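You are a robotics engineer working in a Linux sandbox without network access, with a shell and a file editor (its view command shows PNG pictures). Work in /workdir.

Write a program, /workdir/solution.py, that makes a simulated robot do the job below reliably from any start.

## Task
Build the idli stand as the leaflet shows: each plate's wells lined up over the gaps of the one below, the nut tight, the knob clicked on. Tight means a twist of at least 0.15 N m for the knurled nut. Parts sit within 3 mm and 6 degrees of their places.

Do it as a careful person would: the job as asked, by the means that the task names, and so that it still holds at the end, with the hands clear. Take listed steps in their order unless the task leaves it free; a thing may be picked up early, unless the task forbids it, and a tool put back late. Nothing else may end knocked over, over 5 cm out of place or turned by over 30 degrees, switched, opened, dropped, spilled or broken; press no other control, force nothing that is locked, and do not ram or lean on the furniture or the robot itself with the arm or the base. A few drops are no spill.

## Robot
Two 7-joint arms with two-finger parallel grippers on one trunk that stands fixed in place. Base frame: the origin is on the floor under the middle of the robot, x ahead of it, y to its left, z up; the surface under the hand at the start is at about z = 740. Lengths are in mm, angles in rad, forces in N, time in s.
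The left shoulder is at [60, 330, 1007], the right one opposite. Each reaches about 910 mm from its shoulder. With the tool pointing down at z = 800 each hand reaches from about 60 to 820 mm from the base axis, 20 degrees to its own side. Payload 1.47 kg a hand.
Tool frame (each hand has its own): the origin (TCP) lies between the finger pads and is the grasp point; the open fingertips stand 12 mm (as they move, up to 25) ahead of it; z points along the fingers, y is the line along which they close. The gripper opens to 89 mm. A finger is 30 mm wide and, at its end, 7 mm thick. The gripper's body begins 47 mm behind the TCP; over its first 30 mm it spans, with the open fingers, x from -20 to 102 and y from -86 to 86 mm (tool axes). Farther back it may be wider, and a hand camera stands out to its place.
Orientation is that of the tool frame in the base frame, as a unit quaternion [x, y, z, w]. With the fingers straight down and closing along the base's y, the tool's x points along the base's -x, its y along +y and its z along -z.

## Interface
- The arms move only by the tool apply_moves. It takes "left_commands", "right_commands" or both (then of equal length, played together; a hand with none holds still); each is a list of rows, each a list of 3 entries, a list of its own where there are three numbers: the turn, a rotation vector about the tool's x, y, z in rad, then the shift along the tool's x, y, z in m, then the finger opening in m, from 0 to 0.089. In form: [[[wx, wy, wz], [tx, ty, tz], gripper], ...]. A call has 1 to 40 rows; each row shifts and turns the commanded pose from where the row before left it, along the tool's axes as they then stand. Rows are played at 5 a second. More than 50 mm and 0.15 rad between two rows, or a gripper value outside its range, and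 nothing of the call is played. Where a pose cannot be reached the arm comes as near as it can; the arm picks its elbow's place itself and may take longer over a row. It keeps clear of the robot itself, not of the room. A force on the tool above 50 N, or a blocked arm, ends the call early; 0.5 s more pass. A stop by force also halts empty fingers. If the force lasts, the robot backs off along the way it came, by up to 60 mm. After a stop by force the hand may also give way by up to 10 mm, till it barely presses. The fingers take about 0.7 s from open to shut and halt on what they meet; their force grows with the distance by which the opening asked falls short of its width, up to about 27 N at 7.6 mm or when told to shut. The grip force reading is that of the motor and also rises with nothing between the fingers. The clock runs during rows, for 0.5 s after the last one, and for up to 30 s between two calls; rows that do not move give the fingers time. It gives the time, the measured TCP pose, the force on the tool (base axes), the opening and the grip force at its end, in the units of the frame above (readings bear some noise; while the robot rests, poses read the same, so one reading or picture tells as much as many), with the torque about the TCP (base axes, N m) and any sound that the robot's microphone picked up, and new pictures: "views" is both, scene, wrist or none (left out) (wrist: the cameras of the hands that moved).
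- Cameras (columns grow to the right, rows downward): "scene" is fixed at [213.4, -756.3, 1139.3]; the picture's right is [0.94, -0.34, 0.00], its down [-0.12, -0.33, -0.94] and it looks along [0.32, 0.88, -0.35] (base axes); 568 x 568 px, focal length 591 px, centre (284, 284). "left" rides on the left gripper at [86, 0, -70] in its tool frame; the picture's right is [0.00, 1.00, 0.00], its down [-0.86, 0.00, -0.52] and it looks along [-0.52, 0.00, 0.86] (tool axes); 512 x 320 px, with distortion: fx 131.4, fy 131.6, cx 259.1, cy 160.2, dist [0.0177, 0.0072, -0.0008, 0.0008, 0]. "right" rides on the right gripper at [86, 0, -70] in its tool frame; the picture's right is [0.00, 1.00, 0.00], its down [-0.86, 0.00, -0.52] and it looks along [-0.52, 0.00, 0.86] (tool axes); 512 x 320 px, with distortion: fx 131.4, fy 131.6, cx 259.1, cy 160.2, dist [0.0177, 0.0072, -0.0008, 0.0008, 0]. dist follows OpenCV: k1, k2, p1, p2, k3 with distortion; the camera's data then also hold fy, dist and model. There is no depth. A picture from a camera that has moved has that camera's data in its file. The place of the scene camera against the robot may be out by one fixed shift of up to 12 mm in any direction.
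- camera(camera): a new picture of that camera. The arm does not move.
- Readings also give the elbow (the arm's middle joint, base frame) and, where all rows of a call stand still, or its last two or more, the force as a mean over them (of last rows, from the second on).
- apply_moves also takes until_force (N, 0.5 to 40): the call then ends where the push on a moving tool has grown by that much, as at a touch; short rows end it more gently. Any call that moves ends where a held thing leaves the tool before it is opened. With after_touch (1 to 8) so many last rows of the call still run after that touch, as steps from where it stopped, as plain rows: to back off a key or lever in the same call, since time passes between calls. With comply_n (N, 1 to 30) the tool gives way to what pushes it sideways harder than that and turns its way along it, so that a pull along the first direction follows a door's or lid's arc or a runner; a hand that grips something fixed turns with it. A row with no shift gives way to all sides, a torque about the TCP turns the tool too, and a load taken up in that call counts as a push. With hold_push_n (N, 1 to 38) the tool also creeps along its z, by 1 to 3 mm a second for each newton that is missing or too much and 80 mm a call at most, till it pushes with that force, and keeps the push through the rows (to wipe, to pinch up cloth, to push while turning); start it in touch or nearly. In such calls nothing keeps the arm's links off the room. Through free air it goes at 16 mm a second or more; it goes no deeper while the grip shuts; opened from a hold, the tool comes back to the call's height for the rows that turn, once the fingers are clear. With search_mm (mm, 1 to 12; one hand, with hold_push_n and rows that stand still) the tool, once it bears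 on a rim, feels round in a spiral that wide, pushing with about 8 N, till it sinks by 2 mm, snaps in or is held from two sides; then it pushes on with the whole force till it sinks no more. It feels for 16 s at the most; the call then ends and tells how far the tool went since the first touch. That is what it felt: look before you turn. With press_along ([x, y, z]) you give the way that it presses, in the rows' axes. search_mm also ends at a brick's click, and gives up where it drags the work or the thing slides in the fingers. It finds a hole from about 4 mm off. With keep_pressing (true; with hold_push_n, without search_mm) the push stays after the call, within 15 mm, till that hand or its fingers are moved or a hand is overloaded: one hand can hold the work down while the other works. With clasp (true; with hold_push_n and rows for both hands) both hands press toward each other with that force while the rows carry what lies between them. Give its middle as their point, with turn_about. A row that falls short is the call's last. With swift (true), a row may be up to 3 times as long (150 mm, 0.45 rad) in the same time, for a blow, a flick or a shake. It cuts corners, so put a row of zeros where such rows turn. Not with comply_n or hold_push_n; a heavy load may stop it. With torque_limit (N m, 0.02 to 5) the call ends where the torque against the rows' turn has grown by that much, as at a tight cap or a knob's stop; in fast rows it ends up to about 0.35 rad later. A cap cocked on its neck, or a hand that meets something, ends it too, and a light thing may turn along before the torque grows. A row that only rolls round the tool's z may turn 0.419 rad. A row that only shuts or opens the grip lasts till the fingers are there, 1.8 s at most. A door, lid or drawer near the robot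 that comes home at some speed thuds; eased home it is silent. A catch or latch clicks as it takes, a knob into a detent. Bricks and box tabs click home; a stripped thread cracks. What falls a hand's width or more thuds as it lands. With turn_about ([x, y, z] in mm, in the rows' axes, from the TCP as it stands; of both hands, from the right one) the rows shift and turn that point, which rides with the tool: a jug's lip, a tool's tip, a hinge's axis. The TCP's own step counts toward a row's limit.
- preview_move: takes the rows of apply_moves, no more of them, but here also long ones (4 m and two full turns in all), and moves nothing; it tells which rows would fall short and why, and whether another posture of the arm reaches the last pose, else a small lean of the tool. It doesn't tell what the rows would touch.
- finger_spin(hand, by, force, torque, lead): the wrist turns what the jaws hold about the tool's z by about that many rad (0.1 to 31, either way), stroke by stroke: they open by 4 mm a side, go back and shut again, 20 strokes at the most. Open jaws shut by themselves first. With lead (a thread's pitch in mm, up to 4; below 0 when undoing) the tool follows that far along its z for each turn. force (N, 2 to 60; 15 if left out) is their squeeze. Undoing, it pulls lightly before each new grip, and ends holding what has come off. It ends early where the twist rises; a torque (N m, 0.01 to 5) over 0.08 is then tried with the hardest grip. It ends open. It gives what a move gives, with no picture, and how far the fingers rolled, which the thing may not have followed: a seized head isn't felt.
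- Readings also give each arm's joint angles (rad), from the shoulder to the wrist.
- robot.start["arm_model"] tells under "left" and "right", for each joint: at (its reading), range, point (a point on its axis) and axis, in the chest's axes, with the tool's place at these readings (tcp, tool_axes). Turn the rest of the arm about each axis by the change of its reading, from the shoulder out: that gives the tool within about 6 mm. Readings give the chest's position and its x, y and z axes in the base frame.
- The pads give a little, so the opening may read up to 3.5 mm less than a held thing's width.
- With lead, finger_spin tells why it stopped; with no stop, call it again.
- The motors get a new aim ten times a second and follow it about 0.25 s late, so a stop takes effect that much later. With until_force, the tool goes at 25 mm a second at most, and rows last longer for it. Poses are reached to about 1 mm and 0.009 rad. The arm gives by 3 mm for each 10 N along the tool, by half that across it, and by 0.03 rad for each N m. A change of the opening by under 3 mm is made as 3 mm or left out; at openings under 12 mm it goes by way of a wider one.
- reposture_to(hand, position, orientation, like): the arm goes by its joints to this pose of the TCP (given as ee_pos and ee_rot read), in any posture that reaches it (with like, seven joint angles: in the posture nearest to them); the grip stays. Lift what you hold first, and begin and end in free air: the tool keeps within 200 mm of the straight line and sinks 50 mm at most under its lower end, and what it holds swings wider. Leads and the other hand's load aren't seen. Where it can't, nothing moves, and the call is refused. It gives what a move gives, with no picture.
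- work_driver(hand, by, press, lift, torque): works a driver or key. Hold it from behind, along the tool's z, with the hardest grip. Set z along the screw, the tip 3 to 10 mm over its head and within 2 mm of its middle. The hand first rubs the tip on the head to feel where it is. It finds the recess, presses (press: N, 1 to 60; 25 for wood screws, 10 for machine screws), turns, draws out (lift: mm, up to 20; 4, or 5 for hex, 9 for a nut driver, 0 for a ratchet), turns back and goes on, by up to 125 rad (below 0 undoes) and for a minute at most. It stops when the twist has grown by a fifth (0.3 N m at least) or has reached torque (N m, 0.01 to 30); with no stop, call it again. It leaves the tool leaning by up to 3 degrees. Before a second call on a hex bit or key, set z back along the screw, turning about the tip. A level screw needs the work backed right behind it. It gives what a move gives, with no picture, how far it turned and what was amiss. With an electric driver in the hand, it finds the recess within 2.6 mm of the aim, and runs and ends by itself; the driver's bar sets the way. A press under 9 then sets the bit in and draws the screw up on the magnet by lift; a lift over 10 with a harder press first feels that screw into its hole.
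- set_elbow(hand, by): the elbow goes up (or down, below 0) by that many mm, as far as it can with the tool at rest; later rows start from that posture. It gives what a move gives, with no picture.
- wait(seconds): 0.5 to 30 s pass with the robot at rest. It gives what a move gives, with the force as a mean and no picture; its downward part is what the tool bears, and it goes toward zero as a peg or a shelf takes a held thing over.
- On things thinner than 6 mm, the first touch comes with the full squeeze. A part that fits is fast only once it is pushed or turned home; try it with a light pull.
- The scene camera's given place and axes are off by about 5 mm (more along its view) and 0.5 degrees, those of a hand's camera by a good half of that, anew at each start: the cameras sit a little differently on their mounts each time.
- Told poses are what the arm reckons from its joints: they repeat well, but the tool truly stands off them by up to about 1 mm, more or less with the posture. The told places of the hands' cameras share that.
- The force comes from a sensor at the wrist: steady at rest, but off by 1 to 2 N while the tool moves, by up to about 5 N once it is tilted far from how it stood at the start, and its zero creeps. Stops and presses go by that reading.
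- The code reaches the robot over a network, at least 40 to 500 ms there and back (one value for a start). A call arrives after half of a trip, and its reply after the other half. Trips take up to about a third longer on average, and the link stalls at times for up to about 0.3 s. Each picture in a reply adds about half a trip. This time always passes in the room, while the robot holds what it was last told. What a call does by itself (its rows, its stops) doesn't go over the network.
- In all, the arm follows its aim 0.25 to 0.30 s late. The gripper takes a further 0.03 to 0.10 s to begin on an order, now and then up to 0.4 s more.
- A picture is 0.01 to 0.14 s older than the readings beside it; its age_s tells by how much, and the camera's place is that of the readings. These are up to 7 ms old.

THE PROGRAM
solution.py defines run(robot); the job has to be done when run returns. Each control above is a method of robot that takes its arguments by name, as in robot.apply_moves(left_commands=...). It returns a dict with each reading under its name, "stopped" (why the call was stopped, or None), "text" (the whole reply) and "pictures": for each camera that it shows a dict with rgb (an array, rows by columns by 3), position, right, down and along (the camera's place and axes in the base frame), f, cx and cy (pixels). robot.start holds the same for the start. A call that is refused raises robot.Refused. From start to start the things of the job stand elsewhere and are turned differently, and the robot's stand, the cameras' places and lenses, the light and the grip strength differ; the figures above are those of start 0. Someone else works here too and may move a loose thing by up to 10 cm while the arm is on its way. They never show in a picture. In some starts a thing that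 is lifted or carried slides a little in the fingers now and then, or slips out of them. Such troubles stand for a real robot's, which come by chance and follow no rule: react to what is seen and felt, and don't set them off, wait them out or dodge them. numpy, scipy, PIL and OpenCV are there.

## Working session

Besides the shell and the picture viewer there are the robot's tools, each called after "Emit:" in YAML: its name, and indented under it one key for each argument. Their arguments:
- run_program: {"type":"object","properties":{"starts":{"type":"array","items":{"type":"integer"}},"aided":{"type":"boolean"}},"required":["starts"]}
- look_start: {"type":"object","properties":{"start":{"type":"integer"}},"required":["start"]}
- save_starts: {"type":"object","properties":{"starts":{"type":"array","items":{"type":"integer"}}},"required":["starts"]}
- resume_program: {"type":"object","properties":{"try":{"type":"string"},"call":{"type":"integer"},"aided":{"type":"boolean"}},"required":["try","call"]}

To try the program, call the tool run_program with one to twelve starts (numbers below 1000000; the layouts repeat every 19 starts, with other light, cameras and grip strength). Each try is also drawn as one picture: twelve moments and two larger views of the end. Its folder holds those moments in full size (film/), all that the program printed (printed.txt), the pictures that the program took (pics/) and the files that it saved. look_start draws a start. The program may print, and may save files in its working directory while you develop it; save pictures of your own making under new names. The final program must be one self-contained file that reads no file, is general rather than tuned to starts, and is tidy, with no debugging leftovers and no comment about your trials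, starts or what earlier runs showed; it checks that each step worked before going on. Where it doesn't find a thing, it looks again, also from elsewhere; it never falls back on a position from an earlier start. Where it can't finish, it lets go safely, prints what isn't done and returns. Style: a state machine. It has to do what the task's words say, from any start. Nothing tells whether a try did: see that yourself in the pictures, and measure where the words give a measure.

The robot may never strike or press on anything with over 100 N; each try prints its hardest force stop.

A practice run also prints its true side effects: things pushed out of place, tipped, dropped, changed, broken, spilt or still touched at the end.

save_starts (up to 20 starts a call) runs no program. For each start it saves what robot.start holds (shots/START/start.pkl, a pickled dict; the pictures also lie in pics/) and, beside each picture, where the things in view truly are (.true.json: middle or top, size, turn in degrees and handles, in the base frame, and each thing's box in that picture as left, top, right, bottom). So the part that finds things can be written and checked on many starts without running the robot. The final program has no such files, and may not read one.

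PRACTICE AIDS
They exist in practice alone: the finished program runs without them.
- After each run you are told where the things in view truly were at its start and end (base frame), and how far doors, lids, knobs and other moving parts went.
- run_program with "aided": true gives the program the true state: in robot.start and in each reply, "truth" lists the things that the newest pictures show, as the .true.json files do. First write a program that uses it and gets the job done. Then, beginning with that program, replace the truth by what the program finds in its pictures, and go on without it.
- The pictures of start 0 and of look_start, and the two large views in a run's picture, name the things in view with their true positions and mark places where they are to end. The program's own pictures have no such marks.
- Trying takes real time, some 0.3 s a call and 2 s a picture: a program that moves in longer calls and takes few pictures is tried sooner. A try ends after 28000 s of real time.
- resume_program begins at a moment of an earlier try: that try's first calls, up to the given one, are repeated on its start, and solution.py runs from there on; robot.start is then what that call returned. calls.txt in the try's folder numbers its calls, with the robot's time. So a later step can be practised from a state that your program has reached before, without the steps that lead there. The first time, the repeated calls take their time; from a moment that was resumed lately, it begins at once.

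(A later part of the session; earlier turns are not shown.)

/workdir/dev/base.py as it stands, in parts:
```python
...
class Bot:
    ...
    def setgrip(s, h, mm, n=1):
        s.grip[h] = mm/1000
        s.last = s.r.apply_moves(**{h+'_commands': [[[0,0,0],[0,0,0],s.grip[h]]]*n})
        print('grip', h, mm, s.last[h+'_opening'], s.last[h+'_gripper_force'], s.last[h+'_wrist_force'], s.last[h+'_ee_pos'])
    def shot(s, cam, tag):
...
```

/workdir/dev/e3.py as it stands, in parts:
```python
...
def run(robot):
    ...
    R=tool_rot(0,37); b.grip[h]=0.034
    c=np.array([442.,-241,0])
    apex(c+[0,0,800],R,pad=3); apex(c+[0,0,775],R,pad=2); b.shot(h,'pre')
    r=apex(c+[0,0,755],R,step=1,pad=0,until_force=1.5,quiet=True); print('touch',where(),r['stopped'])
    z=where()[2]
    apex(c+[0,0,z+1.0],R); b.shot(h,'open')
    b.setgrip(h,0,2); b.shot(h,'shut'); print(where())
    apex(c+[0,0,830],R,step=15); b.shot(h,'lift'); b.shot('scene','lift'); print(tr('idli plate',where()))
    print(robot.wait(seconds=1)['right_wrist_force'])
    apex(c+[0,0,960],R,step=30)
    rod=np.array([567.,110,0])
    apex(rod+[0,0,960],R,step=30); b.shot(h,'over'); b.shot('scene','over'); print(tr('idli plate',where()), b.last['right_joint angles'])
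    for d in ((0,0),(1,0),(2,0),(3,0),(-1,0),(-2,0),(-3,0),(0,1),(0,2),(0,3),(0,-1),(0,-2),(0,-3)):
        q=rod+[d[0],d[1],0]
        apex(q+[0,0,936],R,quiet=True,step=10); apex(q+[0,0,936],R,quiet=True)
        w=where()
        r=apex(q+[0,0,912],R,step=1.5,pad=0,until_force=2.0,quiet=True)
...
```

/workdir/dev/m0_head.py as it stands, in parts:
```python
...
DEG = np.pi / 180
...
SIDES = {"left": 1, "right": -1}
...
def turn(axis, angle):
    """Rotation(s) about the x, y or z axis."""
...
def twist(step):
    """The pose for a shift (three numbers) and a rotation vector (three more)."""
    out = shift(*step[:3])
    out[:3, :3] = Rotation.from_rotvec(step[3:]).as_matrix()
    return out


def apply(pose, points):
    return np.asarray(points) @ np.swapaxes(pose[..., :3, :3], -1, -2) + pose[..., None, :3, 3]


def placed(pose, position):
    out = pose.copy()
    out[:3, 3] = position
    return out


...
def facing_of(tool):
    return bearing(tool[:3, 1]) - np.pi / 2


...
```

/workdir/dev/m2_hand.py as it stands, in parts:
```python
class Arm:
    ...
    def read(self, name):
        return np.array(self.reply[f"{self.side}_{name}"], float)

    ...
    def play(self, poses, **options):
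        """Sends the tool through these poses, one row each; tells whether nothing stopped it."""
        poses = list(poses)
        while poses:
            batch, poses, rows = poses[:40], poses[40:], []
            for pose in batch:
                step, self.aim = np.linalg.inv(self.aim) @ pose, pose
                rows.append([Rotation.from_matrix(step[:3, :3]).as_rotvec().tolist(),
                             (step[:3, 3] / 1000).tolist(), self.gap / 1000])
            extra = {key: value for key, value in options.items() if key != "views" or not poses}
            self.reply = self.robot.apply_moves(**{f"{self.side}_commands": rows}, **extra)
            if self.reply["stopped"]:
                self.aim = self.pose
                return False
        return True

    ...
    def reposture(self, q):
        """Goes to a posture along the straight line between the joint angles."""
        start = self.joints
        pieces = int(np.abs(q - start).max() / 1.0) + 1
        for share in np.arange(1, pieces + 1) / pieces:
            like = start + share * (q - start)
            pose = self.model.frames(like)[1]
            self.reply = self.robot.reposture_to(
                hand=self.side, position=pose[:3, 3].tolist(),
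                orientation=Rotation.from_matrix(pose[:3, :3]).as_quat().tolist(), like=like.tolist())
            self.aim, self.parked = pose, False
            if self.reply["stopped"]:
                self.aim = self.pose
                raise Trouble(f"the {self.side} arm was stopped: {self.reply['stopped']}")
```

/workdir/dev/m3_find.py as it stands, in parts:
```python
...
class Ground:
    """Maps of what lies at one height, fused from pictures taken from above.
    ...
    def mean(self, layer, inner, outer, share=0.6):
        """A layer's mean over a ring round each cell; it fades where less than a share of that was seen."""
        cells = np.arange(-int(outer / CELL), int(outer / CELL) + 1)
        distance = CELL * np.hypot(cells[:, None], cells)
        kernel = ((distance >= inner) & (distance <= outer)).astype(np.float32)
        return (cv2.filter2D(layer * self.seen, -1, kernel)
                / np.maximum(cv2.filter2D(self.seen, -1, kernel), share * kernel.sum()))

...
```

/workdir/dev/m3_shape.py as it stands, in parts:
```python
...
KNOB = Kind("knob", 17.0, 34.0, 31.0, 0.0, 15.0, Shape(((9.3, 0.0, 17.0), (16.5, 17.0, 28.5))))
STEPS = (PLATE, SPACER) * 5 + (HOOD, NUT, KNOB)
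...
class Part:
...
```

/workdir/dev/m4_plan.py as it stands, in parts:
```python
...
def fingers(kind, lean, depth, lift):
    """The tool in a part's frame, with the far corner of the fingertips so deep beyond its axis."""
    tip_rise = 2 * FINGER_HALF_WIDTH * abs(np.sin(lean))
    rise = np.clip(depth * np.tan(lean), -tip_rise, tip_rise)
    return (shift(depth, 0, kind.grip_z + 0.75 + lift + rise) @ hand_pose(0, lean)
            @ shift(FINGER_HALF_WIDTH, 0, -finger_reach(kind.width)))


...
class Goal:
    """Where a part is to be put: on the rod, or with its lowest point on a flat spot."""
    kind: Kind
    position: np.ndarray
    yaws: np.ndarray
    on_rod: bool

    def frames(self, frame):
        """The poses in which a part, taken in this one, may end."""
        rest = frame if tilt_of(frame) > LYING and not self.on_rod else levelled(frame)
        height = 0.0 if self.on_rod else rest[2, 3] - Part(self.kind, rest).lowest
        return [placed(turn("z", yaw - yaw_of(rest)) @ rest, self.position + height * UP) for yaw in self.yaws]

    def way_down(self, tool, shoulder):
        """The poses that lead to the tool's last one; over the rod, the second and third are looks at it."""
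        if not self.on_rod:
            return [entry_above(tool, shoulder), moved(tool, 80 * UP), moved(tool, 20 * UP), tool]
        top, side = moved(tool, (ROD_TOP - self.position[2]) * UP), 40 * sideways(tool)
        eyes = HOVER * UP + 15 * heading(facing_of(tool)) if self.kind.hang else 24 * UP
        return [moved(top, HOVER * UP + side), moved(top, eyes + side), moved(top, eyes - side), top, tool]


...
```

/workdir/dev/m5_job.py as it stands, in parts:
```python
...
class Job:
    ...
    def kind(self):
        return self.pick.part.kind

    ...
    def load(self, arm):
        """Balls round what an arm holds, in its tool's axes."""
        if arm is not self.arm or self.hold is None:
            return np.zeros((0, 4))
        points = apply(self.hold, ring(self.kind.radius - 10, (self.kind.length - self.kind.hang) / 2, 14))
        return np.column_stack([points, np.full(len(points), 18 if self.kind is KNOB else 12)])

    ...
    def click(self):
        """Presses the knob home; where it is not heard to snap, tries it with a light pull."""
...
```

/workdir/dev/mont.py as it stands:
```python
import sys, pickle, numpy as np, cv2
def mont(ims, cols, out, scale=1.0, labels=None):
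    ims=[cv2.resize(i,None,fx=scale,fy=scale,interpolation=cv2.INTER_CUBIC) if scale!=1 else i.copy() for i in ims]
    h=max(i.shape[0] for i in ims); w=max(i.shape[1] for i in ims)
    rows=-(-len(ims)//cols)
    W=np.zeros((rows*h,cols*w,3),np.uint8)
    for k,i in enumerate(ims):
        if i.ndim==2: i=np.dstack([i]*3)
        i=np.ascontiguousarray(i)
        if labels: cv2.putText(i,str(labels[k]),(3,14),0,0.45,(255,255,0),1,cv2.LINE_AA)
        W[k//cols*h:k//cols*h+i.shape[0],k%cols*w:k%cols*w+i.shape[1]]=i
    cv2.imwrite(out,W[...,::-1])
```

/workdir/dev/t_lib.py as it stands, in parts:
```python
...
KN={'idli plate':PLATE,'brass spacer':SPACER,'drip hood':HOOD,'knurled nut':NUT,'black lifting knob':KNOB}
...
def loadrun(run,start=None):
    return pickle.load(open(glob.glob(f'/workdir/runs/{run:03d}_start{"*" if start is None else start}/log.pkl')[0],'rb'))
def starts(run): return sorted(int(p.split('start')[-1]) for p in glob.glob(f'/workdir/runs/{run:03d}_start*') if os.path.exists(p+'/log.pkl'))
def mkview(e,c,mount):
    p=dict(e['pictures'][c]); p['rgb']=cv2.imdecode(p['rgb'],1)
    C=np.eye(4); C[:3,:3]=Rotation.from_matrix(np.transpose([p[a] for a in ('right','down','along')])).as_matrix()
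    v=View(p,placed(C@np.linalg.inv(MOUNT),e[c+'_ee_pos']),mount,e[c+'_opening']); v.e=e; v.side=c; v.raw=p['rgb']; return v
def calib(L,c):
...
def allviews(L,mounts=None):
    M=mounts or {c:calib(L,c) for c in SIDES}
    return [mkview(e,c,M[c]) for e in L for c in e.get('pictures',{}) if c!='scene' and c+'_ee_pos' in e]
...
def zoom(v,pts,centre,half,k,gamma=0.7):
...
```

```bash
cd /workdir/dev; cat > t_show.py <<'E'
# usage: t_show.py run start c0 c1  -> prints the calls
import sys; sys.argv+=[]
from t_lib import *
run,st,c0,c1=map(int,sys.argv[1:5]); L=loadrun(run,st)
for e in L:
    if c0<=e['call']<=c1:
        kw=e['kw']; s='left' if ('left_commands' in kw or kw.get('hand')=='left') else 'right'
        k={a.replace('_commands',''):b for a,b in kw.items() if a not in('position','orientation','like','hand')}
        print(e['call'],e['tag'][:6],e['name'][:5],k,e.get(s+'_ee_pos'),'F',e.get(s+'_wrist_force'),'o',e.get(s+'_opening'),e.get(s+'_gripper_force'),(e.get('stopped') or '')[:50],e.get('heard') or '', ('M',e.get(s+'_moment')) if len(sys.argv)>5 else '')
E
python3 t_show.py 17 73 47 53;python3 t_show.py 17 73 87 92; python3 t_show.py 17 73 125 131; python3 t_show.py 17 57 51 53
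```

```text
47 approa apply {'right': 5, 'views': 'wrist'} [533.2, -277.1, 813.1] F [0.4, 0.2, 0.2] o 34.0 0.1   
48 grasp apply {'right': 7, 'until_force': 4} [533.4, -277.6, 789.4] F [0.4, 0.1, 0.1] o 34.0 0.0   
49 grasp apply {'right': 5, 'until_force': 3} [533.5, -277.5, 783.3] F [0.3, 0.2, 0.1] o 34.0 0.0   
50 grasp apply {'right': 2} [533.5, -277.5, 783.4] F [0.2, 0.2, 0.2] o 18.4 28.4   
51 grasp apply {'right': 5} [533.5, -277.5, 793.8] F [0.4, 0.2, -0.3] o 18.4 27.6   
52 grasp apply {'right': 5, 'views': 'wrist'} [533.3, -278.0, 838.8] F [0.1, 0.0, 0.1] o 0.0 22.9 stopped in row 5 (right hand): the held thing left  
53 recove apply {'right': 2} [533.5, -277.8, 838.7] F [0.2, 0.2, 0.0] o 34.0 0.2   
87 approa apply {'right': 5, 'views': 'wrist'} [531.6, -30.0, 813.3] F [0.3, 0.2, 0.0] o 34.0 0.0   
88 grasp apply {'right': 7, 'until_force': 4} [532.5, -29.8, 790.6] F [0.4, 0.2, 0.0] o 34.0 0.0   
89 grasp apply {'right': 5, 'until_force': 3} [532.2, -29.9, 784.6] F [0.5, 0.2, 0.2] o 34.0 0.1   
90 grasp apply {'right': 2} [532.0, -30.0, 783.7] F [0.5, 0.3, 0.2] o 18.9 28.0   
91 grasp apply {'right': 5} [532.1, -29.9, 794.1] F [0.4, 0.0, 0.8] o 0.0 23.4 stopped in row 5 (right hand): the held thing left  
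92 recove apply {'right': 2} [532.1, -29.9, 794.1] F [0.5, 0.1, 0.2] o 34.0 0.1   
125 approa apply {'right': 5, 'views': 'wrist'} [533.4, -30.2, 813.3] F [0.3, 0.3, 0.3] o 34.0 0.0   
126 grasp apply {'right': 7, 'until_force': 4} [533.5, -30.3, 789.8] F [0.4, 0.1, -0.1] o 34.0 0.1   
127 grasp apply {'right': 5, 'until_force': 3} [533.4, -30.8, 783.3] F [0.4, 0.3, 0.2] o 34.0 0.1   
128 grasp apply {'right': 2} [533.5, -30.6, 783.3] F [0.4, 0.3, 0.2] o 18.4 27.5   
129 grasp apply {'right': 5} [533.8, -30.2, 793.5] F [0.3, 0.2, -0.2] o 18.4 28.2   
130 grasp apply {'right': 6, 'views': 'wrist'} [533.8, -30.6, 838.8] F [0.3, 0.2, -0.3] o 18.4 27.9   
131 carry apply {'right': 10} [533.3, -30.6, 1030.7] F [0.3, 0.2, -0.1] o 18.4 27.9   
51 approa apply {'right': 5, 'views': 'wrist'} [563.7, -283.6, 809.0] F [0.0, 0.2, -0.1] o 34.0 0.1   
52 grasp apply {'right': 7, 'until_force': 4} [563.1, -283.6, 785.0] F [0.1, 0.2, 0.0] o 34.0 0.0   
53 grasp apply {'right': 5, 'until_force': 3} [563.0, -282.9, 784.3] F [0.2, 0.6, 0.0] o 34.0 0.1 stopped in row 3 (right hand): the force on the to  
```

```bash
cd /workdir/dev; cat > t_pics.py <<'E'
# usage: t_pics.py run start calls... -> crops round the tool centre
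from t_lib import *
run,st=map(int,sys.argv[1:3]); L=loadrun(run,st); M=L[0]['mounts']; ims=[];lab=[]
half=int(os.environ.get('H',50)); k=int(os.environ.get('K',3))
for e in L:
    if str(e['call']) in sys.argv[3:]:
        for c in e.get('pictures',{}):
            if c=='scene': continue
            v=mkview(e,c,M[c]); ims.append(zoom(v,[],apply(v.tool,[[0,0,22]])[0],half,k)); lab.append(e['call'])
mont(ims,int(os.environ.get('C',4)),'/tmp/m.png',labels=lab)
E
python3 t_pics.py 17 73 47 51 52 87 91 125 130 134 158 160 214
```

```text
(no output)
```

View /tmp/m.png

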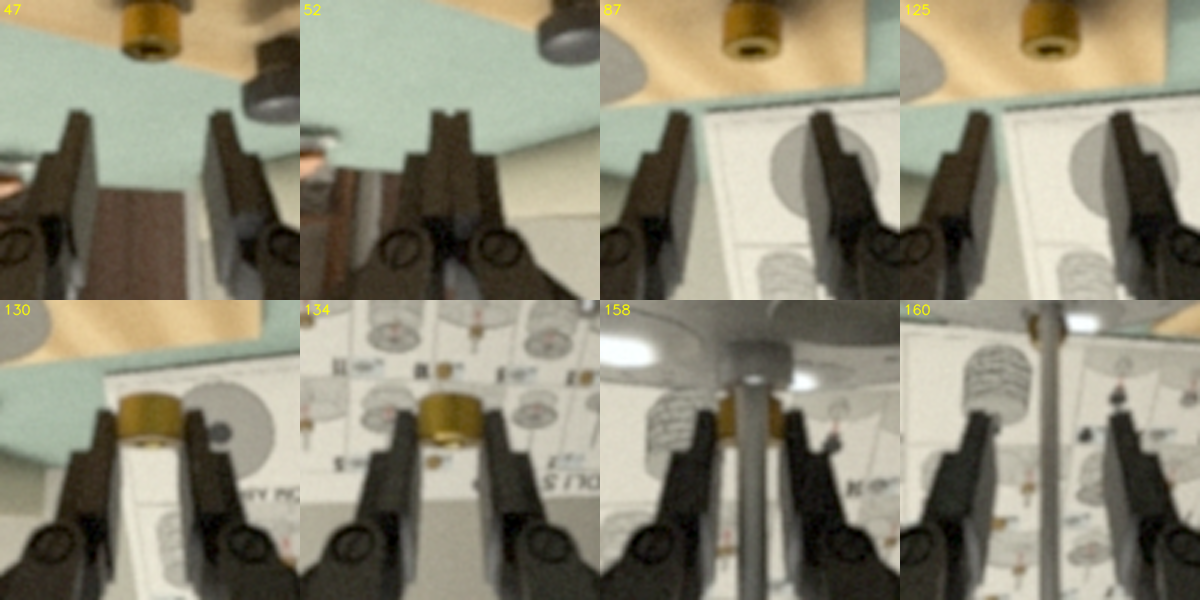

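```bash
cd /workdir/dev; cat > t_hold.py <<'E'
# usage: t_hold.py run start  -> true centre of the held thing in the tool frame, per picture
from t_lib import *
run=int(sys.argv[1])
for st in (map(int,sys.argv[2:]) if sys.argv[2:] else starts(run)):
  L=loadrun(run,st); print('start',st); last=None
  for e in L:
    for c in SIDES:
        if c in e.get('pictures',{}) and e.get('truth') and e.get(c+'_gripper_force',0)>10 and e[c+'_opening']>10:
            T=placed(twist(np.r_[0,0,0,Rotation.from_quat(e[c+'_ee_rot']).as_rotvec()]),e[c+'_ee_pos'])
            tip=apply(T,[[0,0,20]])[0]
            ts=[t for t in e['truth'] if KN.get(t['name']) and KN[t['name']].name==e['extra']['kind']]
            if not ts: continue
            t=min(ts,key=lambda t:np.linalg.norm(t['centre']-tip))
            F=placed(turn('z',facing_of(T)),T[:3,3])
            if e['tag']=='grasp': print(); print(e['extra']['step'],e['extra']['kind'],c,end=': ')
            print(e['call'],e['tag'][:2],apply(np.linalg.inv(F),[t['centre']])[0].round(1),t.get('tilt'),end=' | ')
E
python3 t_hold.py 17 73 | cut -c1-260; python3 - <<'E'
import pickle
L=pickle.load(open('/workdir/runs/017_start73/log.pkl','rb'))
print(L[130]['truth'][:2])
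E
```

```text
start 73

0 plate right: 26 gr [  2.5  -0.5 -30.6] 0 | 29 ca [  2.7   0.5 -31.6] 0 | 30 ca [  2.3  -0.3 -31.5] 0 | 39 se [  2.3   0.5 -31.1] 0 | 
1 spacer right: 130 gr [  2.2   0.2 -23.8] 0 | 133 ca [  6.5   1.1 -22.5] 10 | 134 ca [  6.2   1.  -23.2] 10 | 158 se [  6.    1.  -22.9] 10 | 
2 plate right: 172 gr [  3.8  -0.2 -31. ] 0 | 175 ca [  4.3  -0.1 -31.4] 0 | 176 ca [  4.1   0.2 -31.2] 0 | 188 se [  3.4   0.3 -31.7] 0 | 193 se [  3.4   0.5 -31.6] 0 | 196 se [  3.8   0.4 -31.9] 0 | 199 se [  3.7   0.3 -31.7] 0 | 202 se [  3.5   0.  -31.7] 0
2 plate right: 247 gr [  3.6  -0.1 -31.1] 0 | 
2 plate right: 282 gr [  2.4  -0.1 -31.6] 0 | 285 ca [  2.5   0.5 -31.1] 1 | 286 ca [  2.9   0.6 -31.7] 1 | 295 se [  3.1   1.1 -31.6] 1 | 296 se [  2.   -0.1 -31.1] 0 | 299 se [  2.5   0.4 -31.4] 0 | 302 se [  2.3   0.5 -31.2] 0 | 305 se [  2.7  -0.1 -31.7] 0
2 plate right: 359 gr [  4.3   0.5 -31.4] 0 | 362 ca [  4.    0.5 -31.2] 1 | 363 ca [  3.8   0.8 -31.3] 1 | 372 se [  4.2   0.3 -31.7] 1 | 375 se [  4.5   0.8 -31.7] 1 | 378 se [  4.    0.4 -31.7] 1 | 381 se [  4.1   0.9 -31.5] 1 | 384 se [  4.3   1.  -31.6] 1
2 plate right: 430 gr [  2.5   0.3 -31.6] 0 | 433 ca [  2.3   0.5 -31.4] 0 | 434 ca [  2.4   0.3 -31.3] 0 | 443 se [  2.6   0.5 -31.3] 0 | 447 se [  2.3   0.4 -31.6] 0 | 450 se [  2.8   0.6 -31.5] 0 | 453 se [  2.7   0.8 -31.5] 0 | 456 se [  2.6   0.7 -31.3] 0
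2 plate right: 508 gr [  3.2  -0.1 -30.8] 0 | 511 ca [  2.7   0.5 -33.2] 1 | 512 ca [  2.5   0.2 -33.1] 1 | 521 se [  2.8  -0.2 -33.5] 1 | 525 se [  3.    0.6 -33.9] 1 | 528 se [  2.9   0.6 -33.4] 1 | 531 se [  3.    0.6 -33.1] 1 | 534 se [  2.6   0.1 -33.5] 1
2 plate right: 585 gr [  2.4  -0.1 -30.8] 0 | 588 ca [  2.7   0.5 -31.5] 0 | 589 ca [  2.5   0.7 -31.2] 0 | 598 se [  2.1   0.2 -31.2] 0 | 601 se [  2.7   0.4 -31.2] 0 | 604 se [  2.3   0.6 -30.9] 0 | 607 se [  2.5   0.2 -31.2] 0 | 610 se [  2.7   0.7 -30.8] 0
2 plate right: 656 gr [  1.9  -0.2 -31. ] 0 | 659 ca [  2.9   0.5 -31.4] 0 | 660 ca [  3.    0.5 -31.1] 0 | 669 se [  3.1   0.9 -31.3] 0 | 672 se [  2.3   0.6 -31.5] 0 | 675 se [  2.3   0.1 -31.7] 0 | 678 se [  2.7   0.5 -31.4] 0 | 681 se [  2.8   0.8 -31.2] 0
[{'name': 'idli stand foot', 'centre': [523.0, 111.0, 832.0], 'size': [116.0, 116.0, 184.0], 'yaw': -174.0, 'tilt': 0, 'foot_top_z': [740.0, 924.0]}, {'name': 'idli plate', 'centre': [385.0, 427.0, 759.0], 'size': [142.0, 142.0, 20.0], 'yaw': -25.0, 'tilt': 0, 'foot_top_z': [749.0, 769.0]}]
```

```bash
cd /workdir/dev; cat > t_held.py <<'E'
from t_lib import *
ims=[];lab=[]
for run,st,calls in ((17,73,(130,134,158)),(17,57,(91,95,157,161,222,226,407,411,492))):
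    L=loadrun(run,st); M=L[0]['mounts']
    for e in L:
        if e['call'] in calls:
            c=[c for c in e['pictures']][0]; v=mkview(e,c,M[c]); kind={k.name:k for k in STEPS}[e['extra']['kind']]
            hold=np.linalg.inv(fingers(kind,37*DEG,23,0)); P=v.tool@hold
            pts,_=kind.shape(apply(np.linalg.inv(P),[v.eye])[0])
            ims.append(zoom(v,apply(P,pts),Part(kind,P).middle,22 if kind is not KNOB else 28,7 if kind is not KNOB else 5)); lab.append('%d %d %s'%(st,e['call'],c))
mont(ims,4,'/tmp/m.png',labels=lab)
E
python3 t_held.py
```

```text
(no output)
```

View /tmp/m.png

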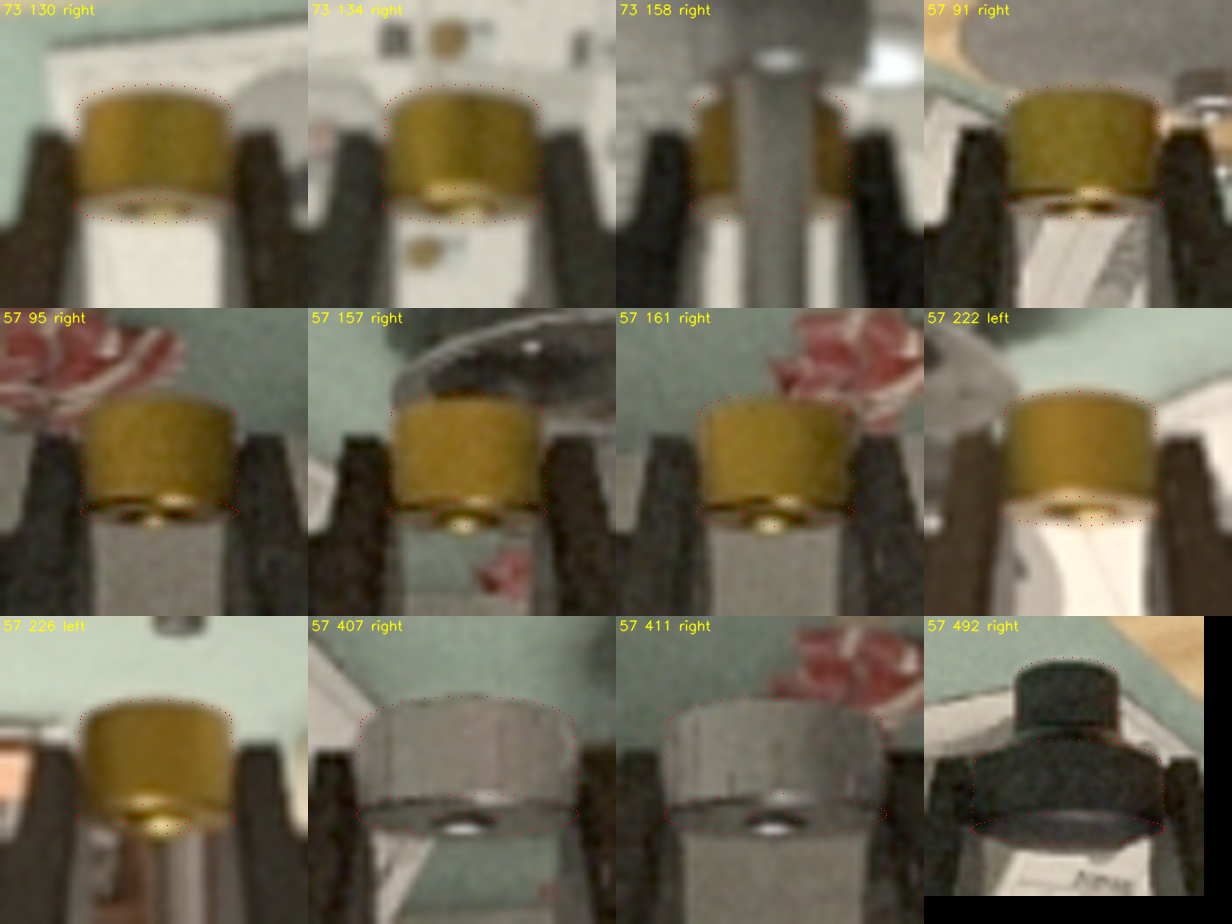

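```bash
cd /workdir/dev; python3 t_show.py 17 57 452 477 m | cut -c1-230; python3 t_show.py 17 57 502 510 m | cut -c1-230; python3 - <<'E'
import pickle
L=pickle.load(open('/workdir/runs/017_start57/log.pkl','rb'))
print(L[504]['text'][:1500])
E
```

```text
452 screw apply {'left': 4} [565.5, 105.3, 954.0] F [-0.1, 0.6, 0.3] o 42.0 0.1   ('M', [-0.09, -0.02, 0.02])
453 screw apply {'left': 4} [565.5, 105.2, 951.0] F [-0.1, 0.6, 0.3] o 42.0 0.1   ('M', [-0.09, -0.03, 0.01])
454 screw apply {'left': 4} [565.6, 105.3, 948.4] F [-0.2, 0.5, 0.0] o 42.0 0.1   ('M', [-0.08, -0.04, 0.02])
455 screw apply {'left': 7, 'until_force': 4} [565.6, 105.2, 932.1] F [-0.1, 0.4, 0.4] o 42.0 0.0   ('M', [-0.05, -0.03, 0.02])
456 screw finge {'by': 15, 'force': 15, 'torque': 0.18, 'lead': 1.25} [565.7, 105.9, 930.7] F [-0.2, 0.6, 0.3] o 41.6 0.1   ('M', [-0.09, -0.04, 0.02])
457 screw finge {'by': 15, 'force': 15, 'torque': 0.18, 'lead': 1.25} [566.0, 105.6, 928.8] F [0.1, 0.5, 0.4] o 42.0 0.0   ('M', [-0.08, 0.01, 0.02])
458 screw finge {'by': 15, 'force': 15, 'torque': 0.18, 'lead': 1.25} [566.4, 105.8, 927.7] F [0.0, 0.5, 0.3] o 41.2 0.1 the twist at the wrist rose to the torque asked fo  ('M', [-0.09, 0.0, 0.02])
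459 tighte apply {'left': 16} [566.3, 105.5, 925.6] F [-0.1, 0.6, 0.0] o 41.2 0.1   ('M', [-0.1, -0.02, 0.02])
460 tighte apply {'left': 2} [566.0, 105.4, 925.6] F [-1.4, 0.0, 0.4] o 26.5 28.2   ('M', [-0.08, 0.01, 0.12])
461 tighte apply {'left': 25, 'hold_push_n': 12, 'torque_limit': 0.45} [567.5, 105.7, 915.7] F [-3.6, 1.3, 10.3] o 26.7 28.2   ('M', [-0.09, -0.03, -0.06])
462 tighte apply {'left': 2} [567.4, 105.8, 915.7] F [0.0, 0.5, 0.5] o 41.6 0.1   ('M', [-0.09, -0.01, 0.01])
463 tighte apply {'left': 16} [566.1, 105.7, 918.4] F [0.2, 0.5, 0.2] o 41.6 0.1   ('M', [-0.08, 0.02, 0.02])
464 tighte apply {'left': 3} [567.9, 106.5, 926.0] F [0.2, 0.7, 0.3] o 41.6 0.0   ('M', [-0.12, 0.02, 0.01])
465 tighte apply {'left': 2} [567.7, 106.2, 926.0] F [0.0, 0.3, 0.4] o 26.5 27.8   ('M', [-0.14, 0.07, -0.08])
466 tighte apply {'left': 25, 'hold_push_n': 12, 'torque_limit': 0.45} [568.6, 105.0, 914.0] F [-0.7, 0.2, 1.5] o 26.0 28.0 stopped in row 25 (left hand): the torque grew by   ('M', [-0.08, -0.02, -0.01])
467 tighte apply {'left': 2} [568.6, 105.0, 913.9] F [0.0, 0.6, 0.3] o 42.0 0.0   ('M', [-0.1, -0.01, 0.01])
468 tighte apply {'left': 16} [568.7, 104.6, 925.3] F [0.2, 0.6, 0.1] o 42.0 0.0   ('M', [-0.1, 0.03, 0.01])
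469 tighte apply {'left': 2} [569.6, 106.7, 925.8] F [-0.4, 3.4, 1.3] o 26.7 28.5   ('M', [-0.05, 0.03, 0.07])
470 tighte apply {'left': 25, 'hold_push_n': 12, 'torque_limit': 0.45} [571.1, 103.9, 913.5] F [-1.2, 2.8, 11.1] o 27.2 28.1   ('M', [-0.14, 0.08, 0.25])
471 tighte apply {'left': 2} [571.1, 103.9, 913.5] F [0.3, 0.6, 0.3] o 42.0 0.2   ('M', [-0.1, 0.04, 0.01])
472 tighte apply {'left': 13} [569.2, 104.9, 918.4] F [0.0, 0.4, 0.1] o 42.0 0.0   ('M', [-0.07, 0.01, 0.01])
473 tighte apply {'left': 3} [571.1, 104.0, 925.5] F [0.1, 0.3, 0.2] o 42.0 0.2   ('M', [-0.06, 0.01, 0.0])
474 tighte apply {'left': 2} [571.2, 105.1, 925.6] F [-1.0, 3.4, 0.9] o 27.2 27.7   ('M', [-0.04, 0.02, -0.02])
475 tighte apply {'left': 25, 'hold_push_n': 12, 'torque_limit': 0.45} [572.8, 102.5, 913.1] F [0.1, -0.2, 10.0] o 25.6 27.6   ('M', [-0.05, 0.11, 0.25])
476 tighte apply {'left': 2} [572.7, 102.5, 913.1] F [0.3, 0.5, 0.4] o 41.6 0.0   ('M', [-0.08, 0.04, 0.02])
477 approa apply {'left': 6} [570.3, 103.8, 945.1] F [0.2, 0.4, 0.0] o 42.0 0.1   ('M', [-0.06, 0.02, 0.0])
502 seat apply {'right': 11, 'until_force': 3.5} [571.1, 104.7, 957.0] F [0.9, 0.3, 1.0] o 33.6 27.6 stopped in row 9 (right hand): the force on the to  ('M', [-0.02, 0.11, 0.06])
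503 seat apply {'right': 3, 'views': 'wrist'} [571.2, 104.7, 957.0] F [0.8, 0.3, 0.8] o 33.6 28.0   ('M', [-0.03, 0.12, 0.08])
504 click apply {'right': 12, 'until_force': 18} [571.5, 104.6, 956.2] F [-1.3, -2.2, 9.4] o 33.6 27.7   ('M', [-0.04, 0.17, 0.07])
505 click apply {'right': 10, 'until_force': np.float64(13.4)} [571.6, 104.6, 956.6] F [1.0, -0.3, 4.1] o 33.6 28.3   ('M', [-0.01, 0.12, 0.07])
506 click apply {'right': 5, 'until_force': 3} [571.4, 104.4, 957.1] F [0.9, 0.1, 1.3] o 33.6 27.6 stopped in row 5 (right hand): the force on the to  ('M', [-0.04, 0.14, 0.08])
507 click apply {'right': 17, 'until_force': 26} [571.5, 104.5, 955.7] F [-0.7, -1.2, 13.0] o 33.6 27.3   ('M', [-0.09, 0.2, 0.07])
508 click apply {'right': 11, 'until_force': np.float64(17.0)} [571.8, 104.2, 956.7] F [0.9, -1.2, 7.4] o 33.6 27.6   ('M', [-0.01, 0.11, 0.07])
509 click apply {'right': 5, 'until_force': 3} [571.4, 104.0, 956.8] F [0.5, -0.2, 2.1] o 33.6 27.5 stopped in row 5 (right hand): the force on the to  ('M', [-0.04, 0.12, 0.05])
510 recove apply {'right': 10} [571.5, 104.1, 986.1] F [0.6, 0.3, 0.1] o 33.6 27.9   ('M', [-0.04, 0.08, 0.05])
clock: 1330.5
left_ee_pos: [380.2, 479.7, 1049.9]
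left_ee_rot: [-0.259, 0.966, 0.001, -0.001]
left_wrist_force: [0.2, 0.3, 0.0]
left_moment: [-0.07, 0.03, 0.01]
left_opening: 41.6
left_gripper_force: 0.0
left_joint angles: [0.623, -0.672, -0.78, 2.189, -0.457, 1.48, -2.609]
left_elbow: [-43.1, 448.7, 1260.0]
right_ee_pos: [571.5, 104.6, 956.2]
right_ee_rot: [-0.677, 0.678, 0.2, 0.205]
right_wrist_force: [-1.3, -2.2, 9.4]
right_moment: [-0.04, 0.17, 0.07]
right_opening: 33.6
right_gripper_force: 27.7
right_joint angles: [0.52, 0.48, 0.079, 1.574, 0.606, 0.838, 1.799]
right_elbow: [216.0, -236.1, 1243.0]
right joints allow a turn about the tool's z of: [1.396, -5.76]
chest position: [-0.2, 0.0, 1007.2]
chest axes: [[1.0, 0.0, 0.0002], [0.0, 1.0, 0.0001], [-0.0002, -0.0001, 1.0]]
```

```bash
cd /workdir/dev
cat > /tmp/t.py <<'E'
exec(open('t_lib.py').read())
L=loadrun(17,57); V=[v for v in allviews(L,L[0]['mounts']) if 516<=v.e['call']<=541]
print([(v.e['call'],v.side) for v in V])
ims=[]
for z in (878,):
    g=Ground(V,z); s=g.mean(g.steel,61,71)-g.mean(g.steel,71,81)-(1-g.mean(g.steel,0,61))
    ims+=[(255*x.clip(0,1)).astype(np.uint8)[::-1,::-1] for x in (g.steel,g.seen,s)]
    print(s.max(), g.points[np.unravel_index(s.argmax(),s.shape)])
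mont(ims+[v.raw for v in V[:3]],3,'/tmp/m.png',scale=0.8)
E
python3 /tmp/t.py 2>&1 | tail -3 || true; cp /tmp/t.py t_tmp.py; python3 t_tmp.py
```

```text
    ~~~~^^^^^^^^^^^^^^^^^^^^^^^^^
  File "<string>", line 2, in <module>
ModuleNotFoundError: No module named 'mont'
[(524, 'left'), (526, 'left'), (528, 'left'), (530, 'left'), (535, 'right'), (537, 'right'), (539, 'right'), (541, 'right')]
0.360263 [570. 105. 878.]
```

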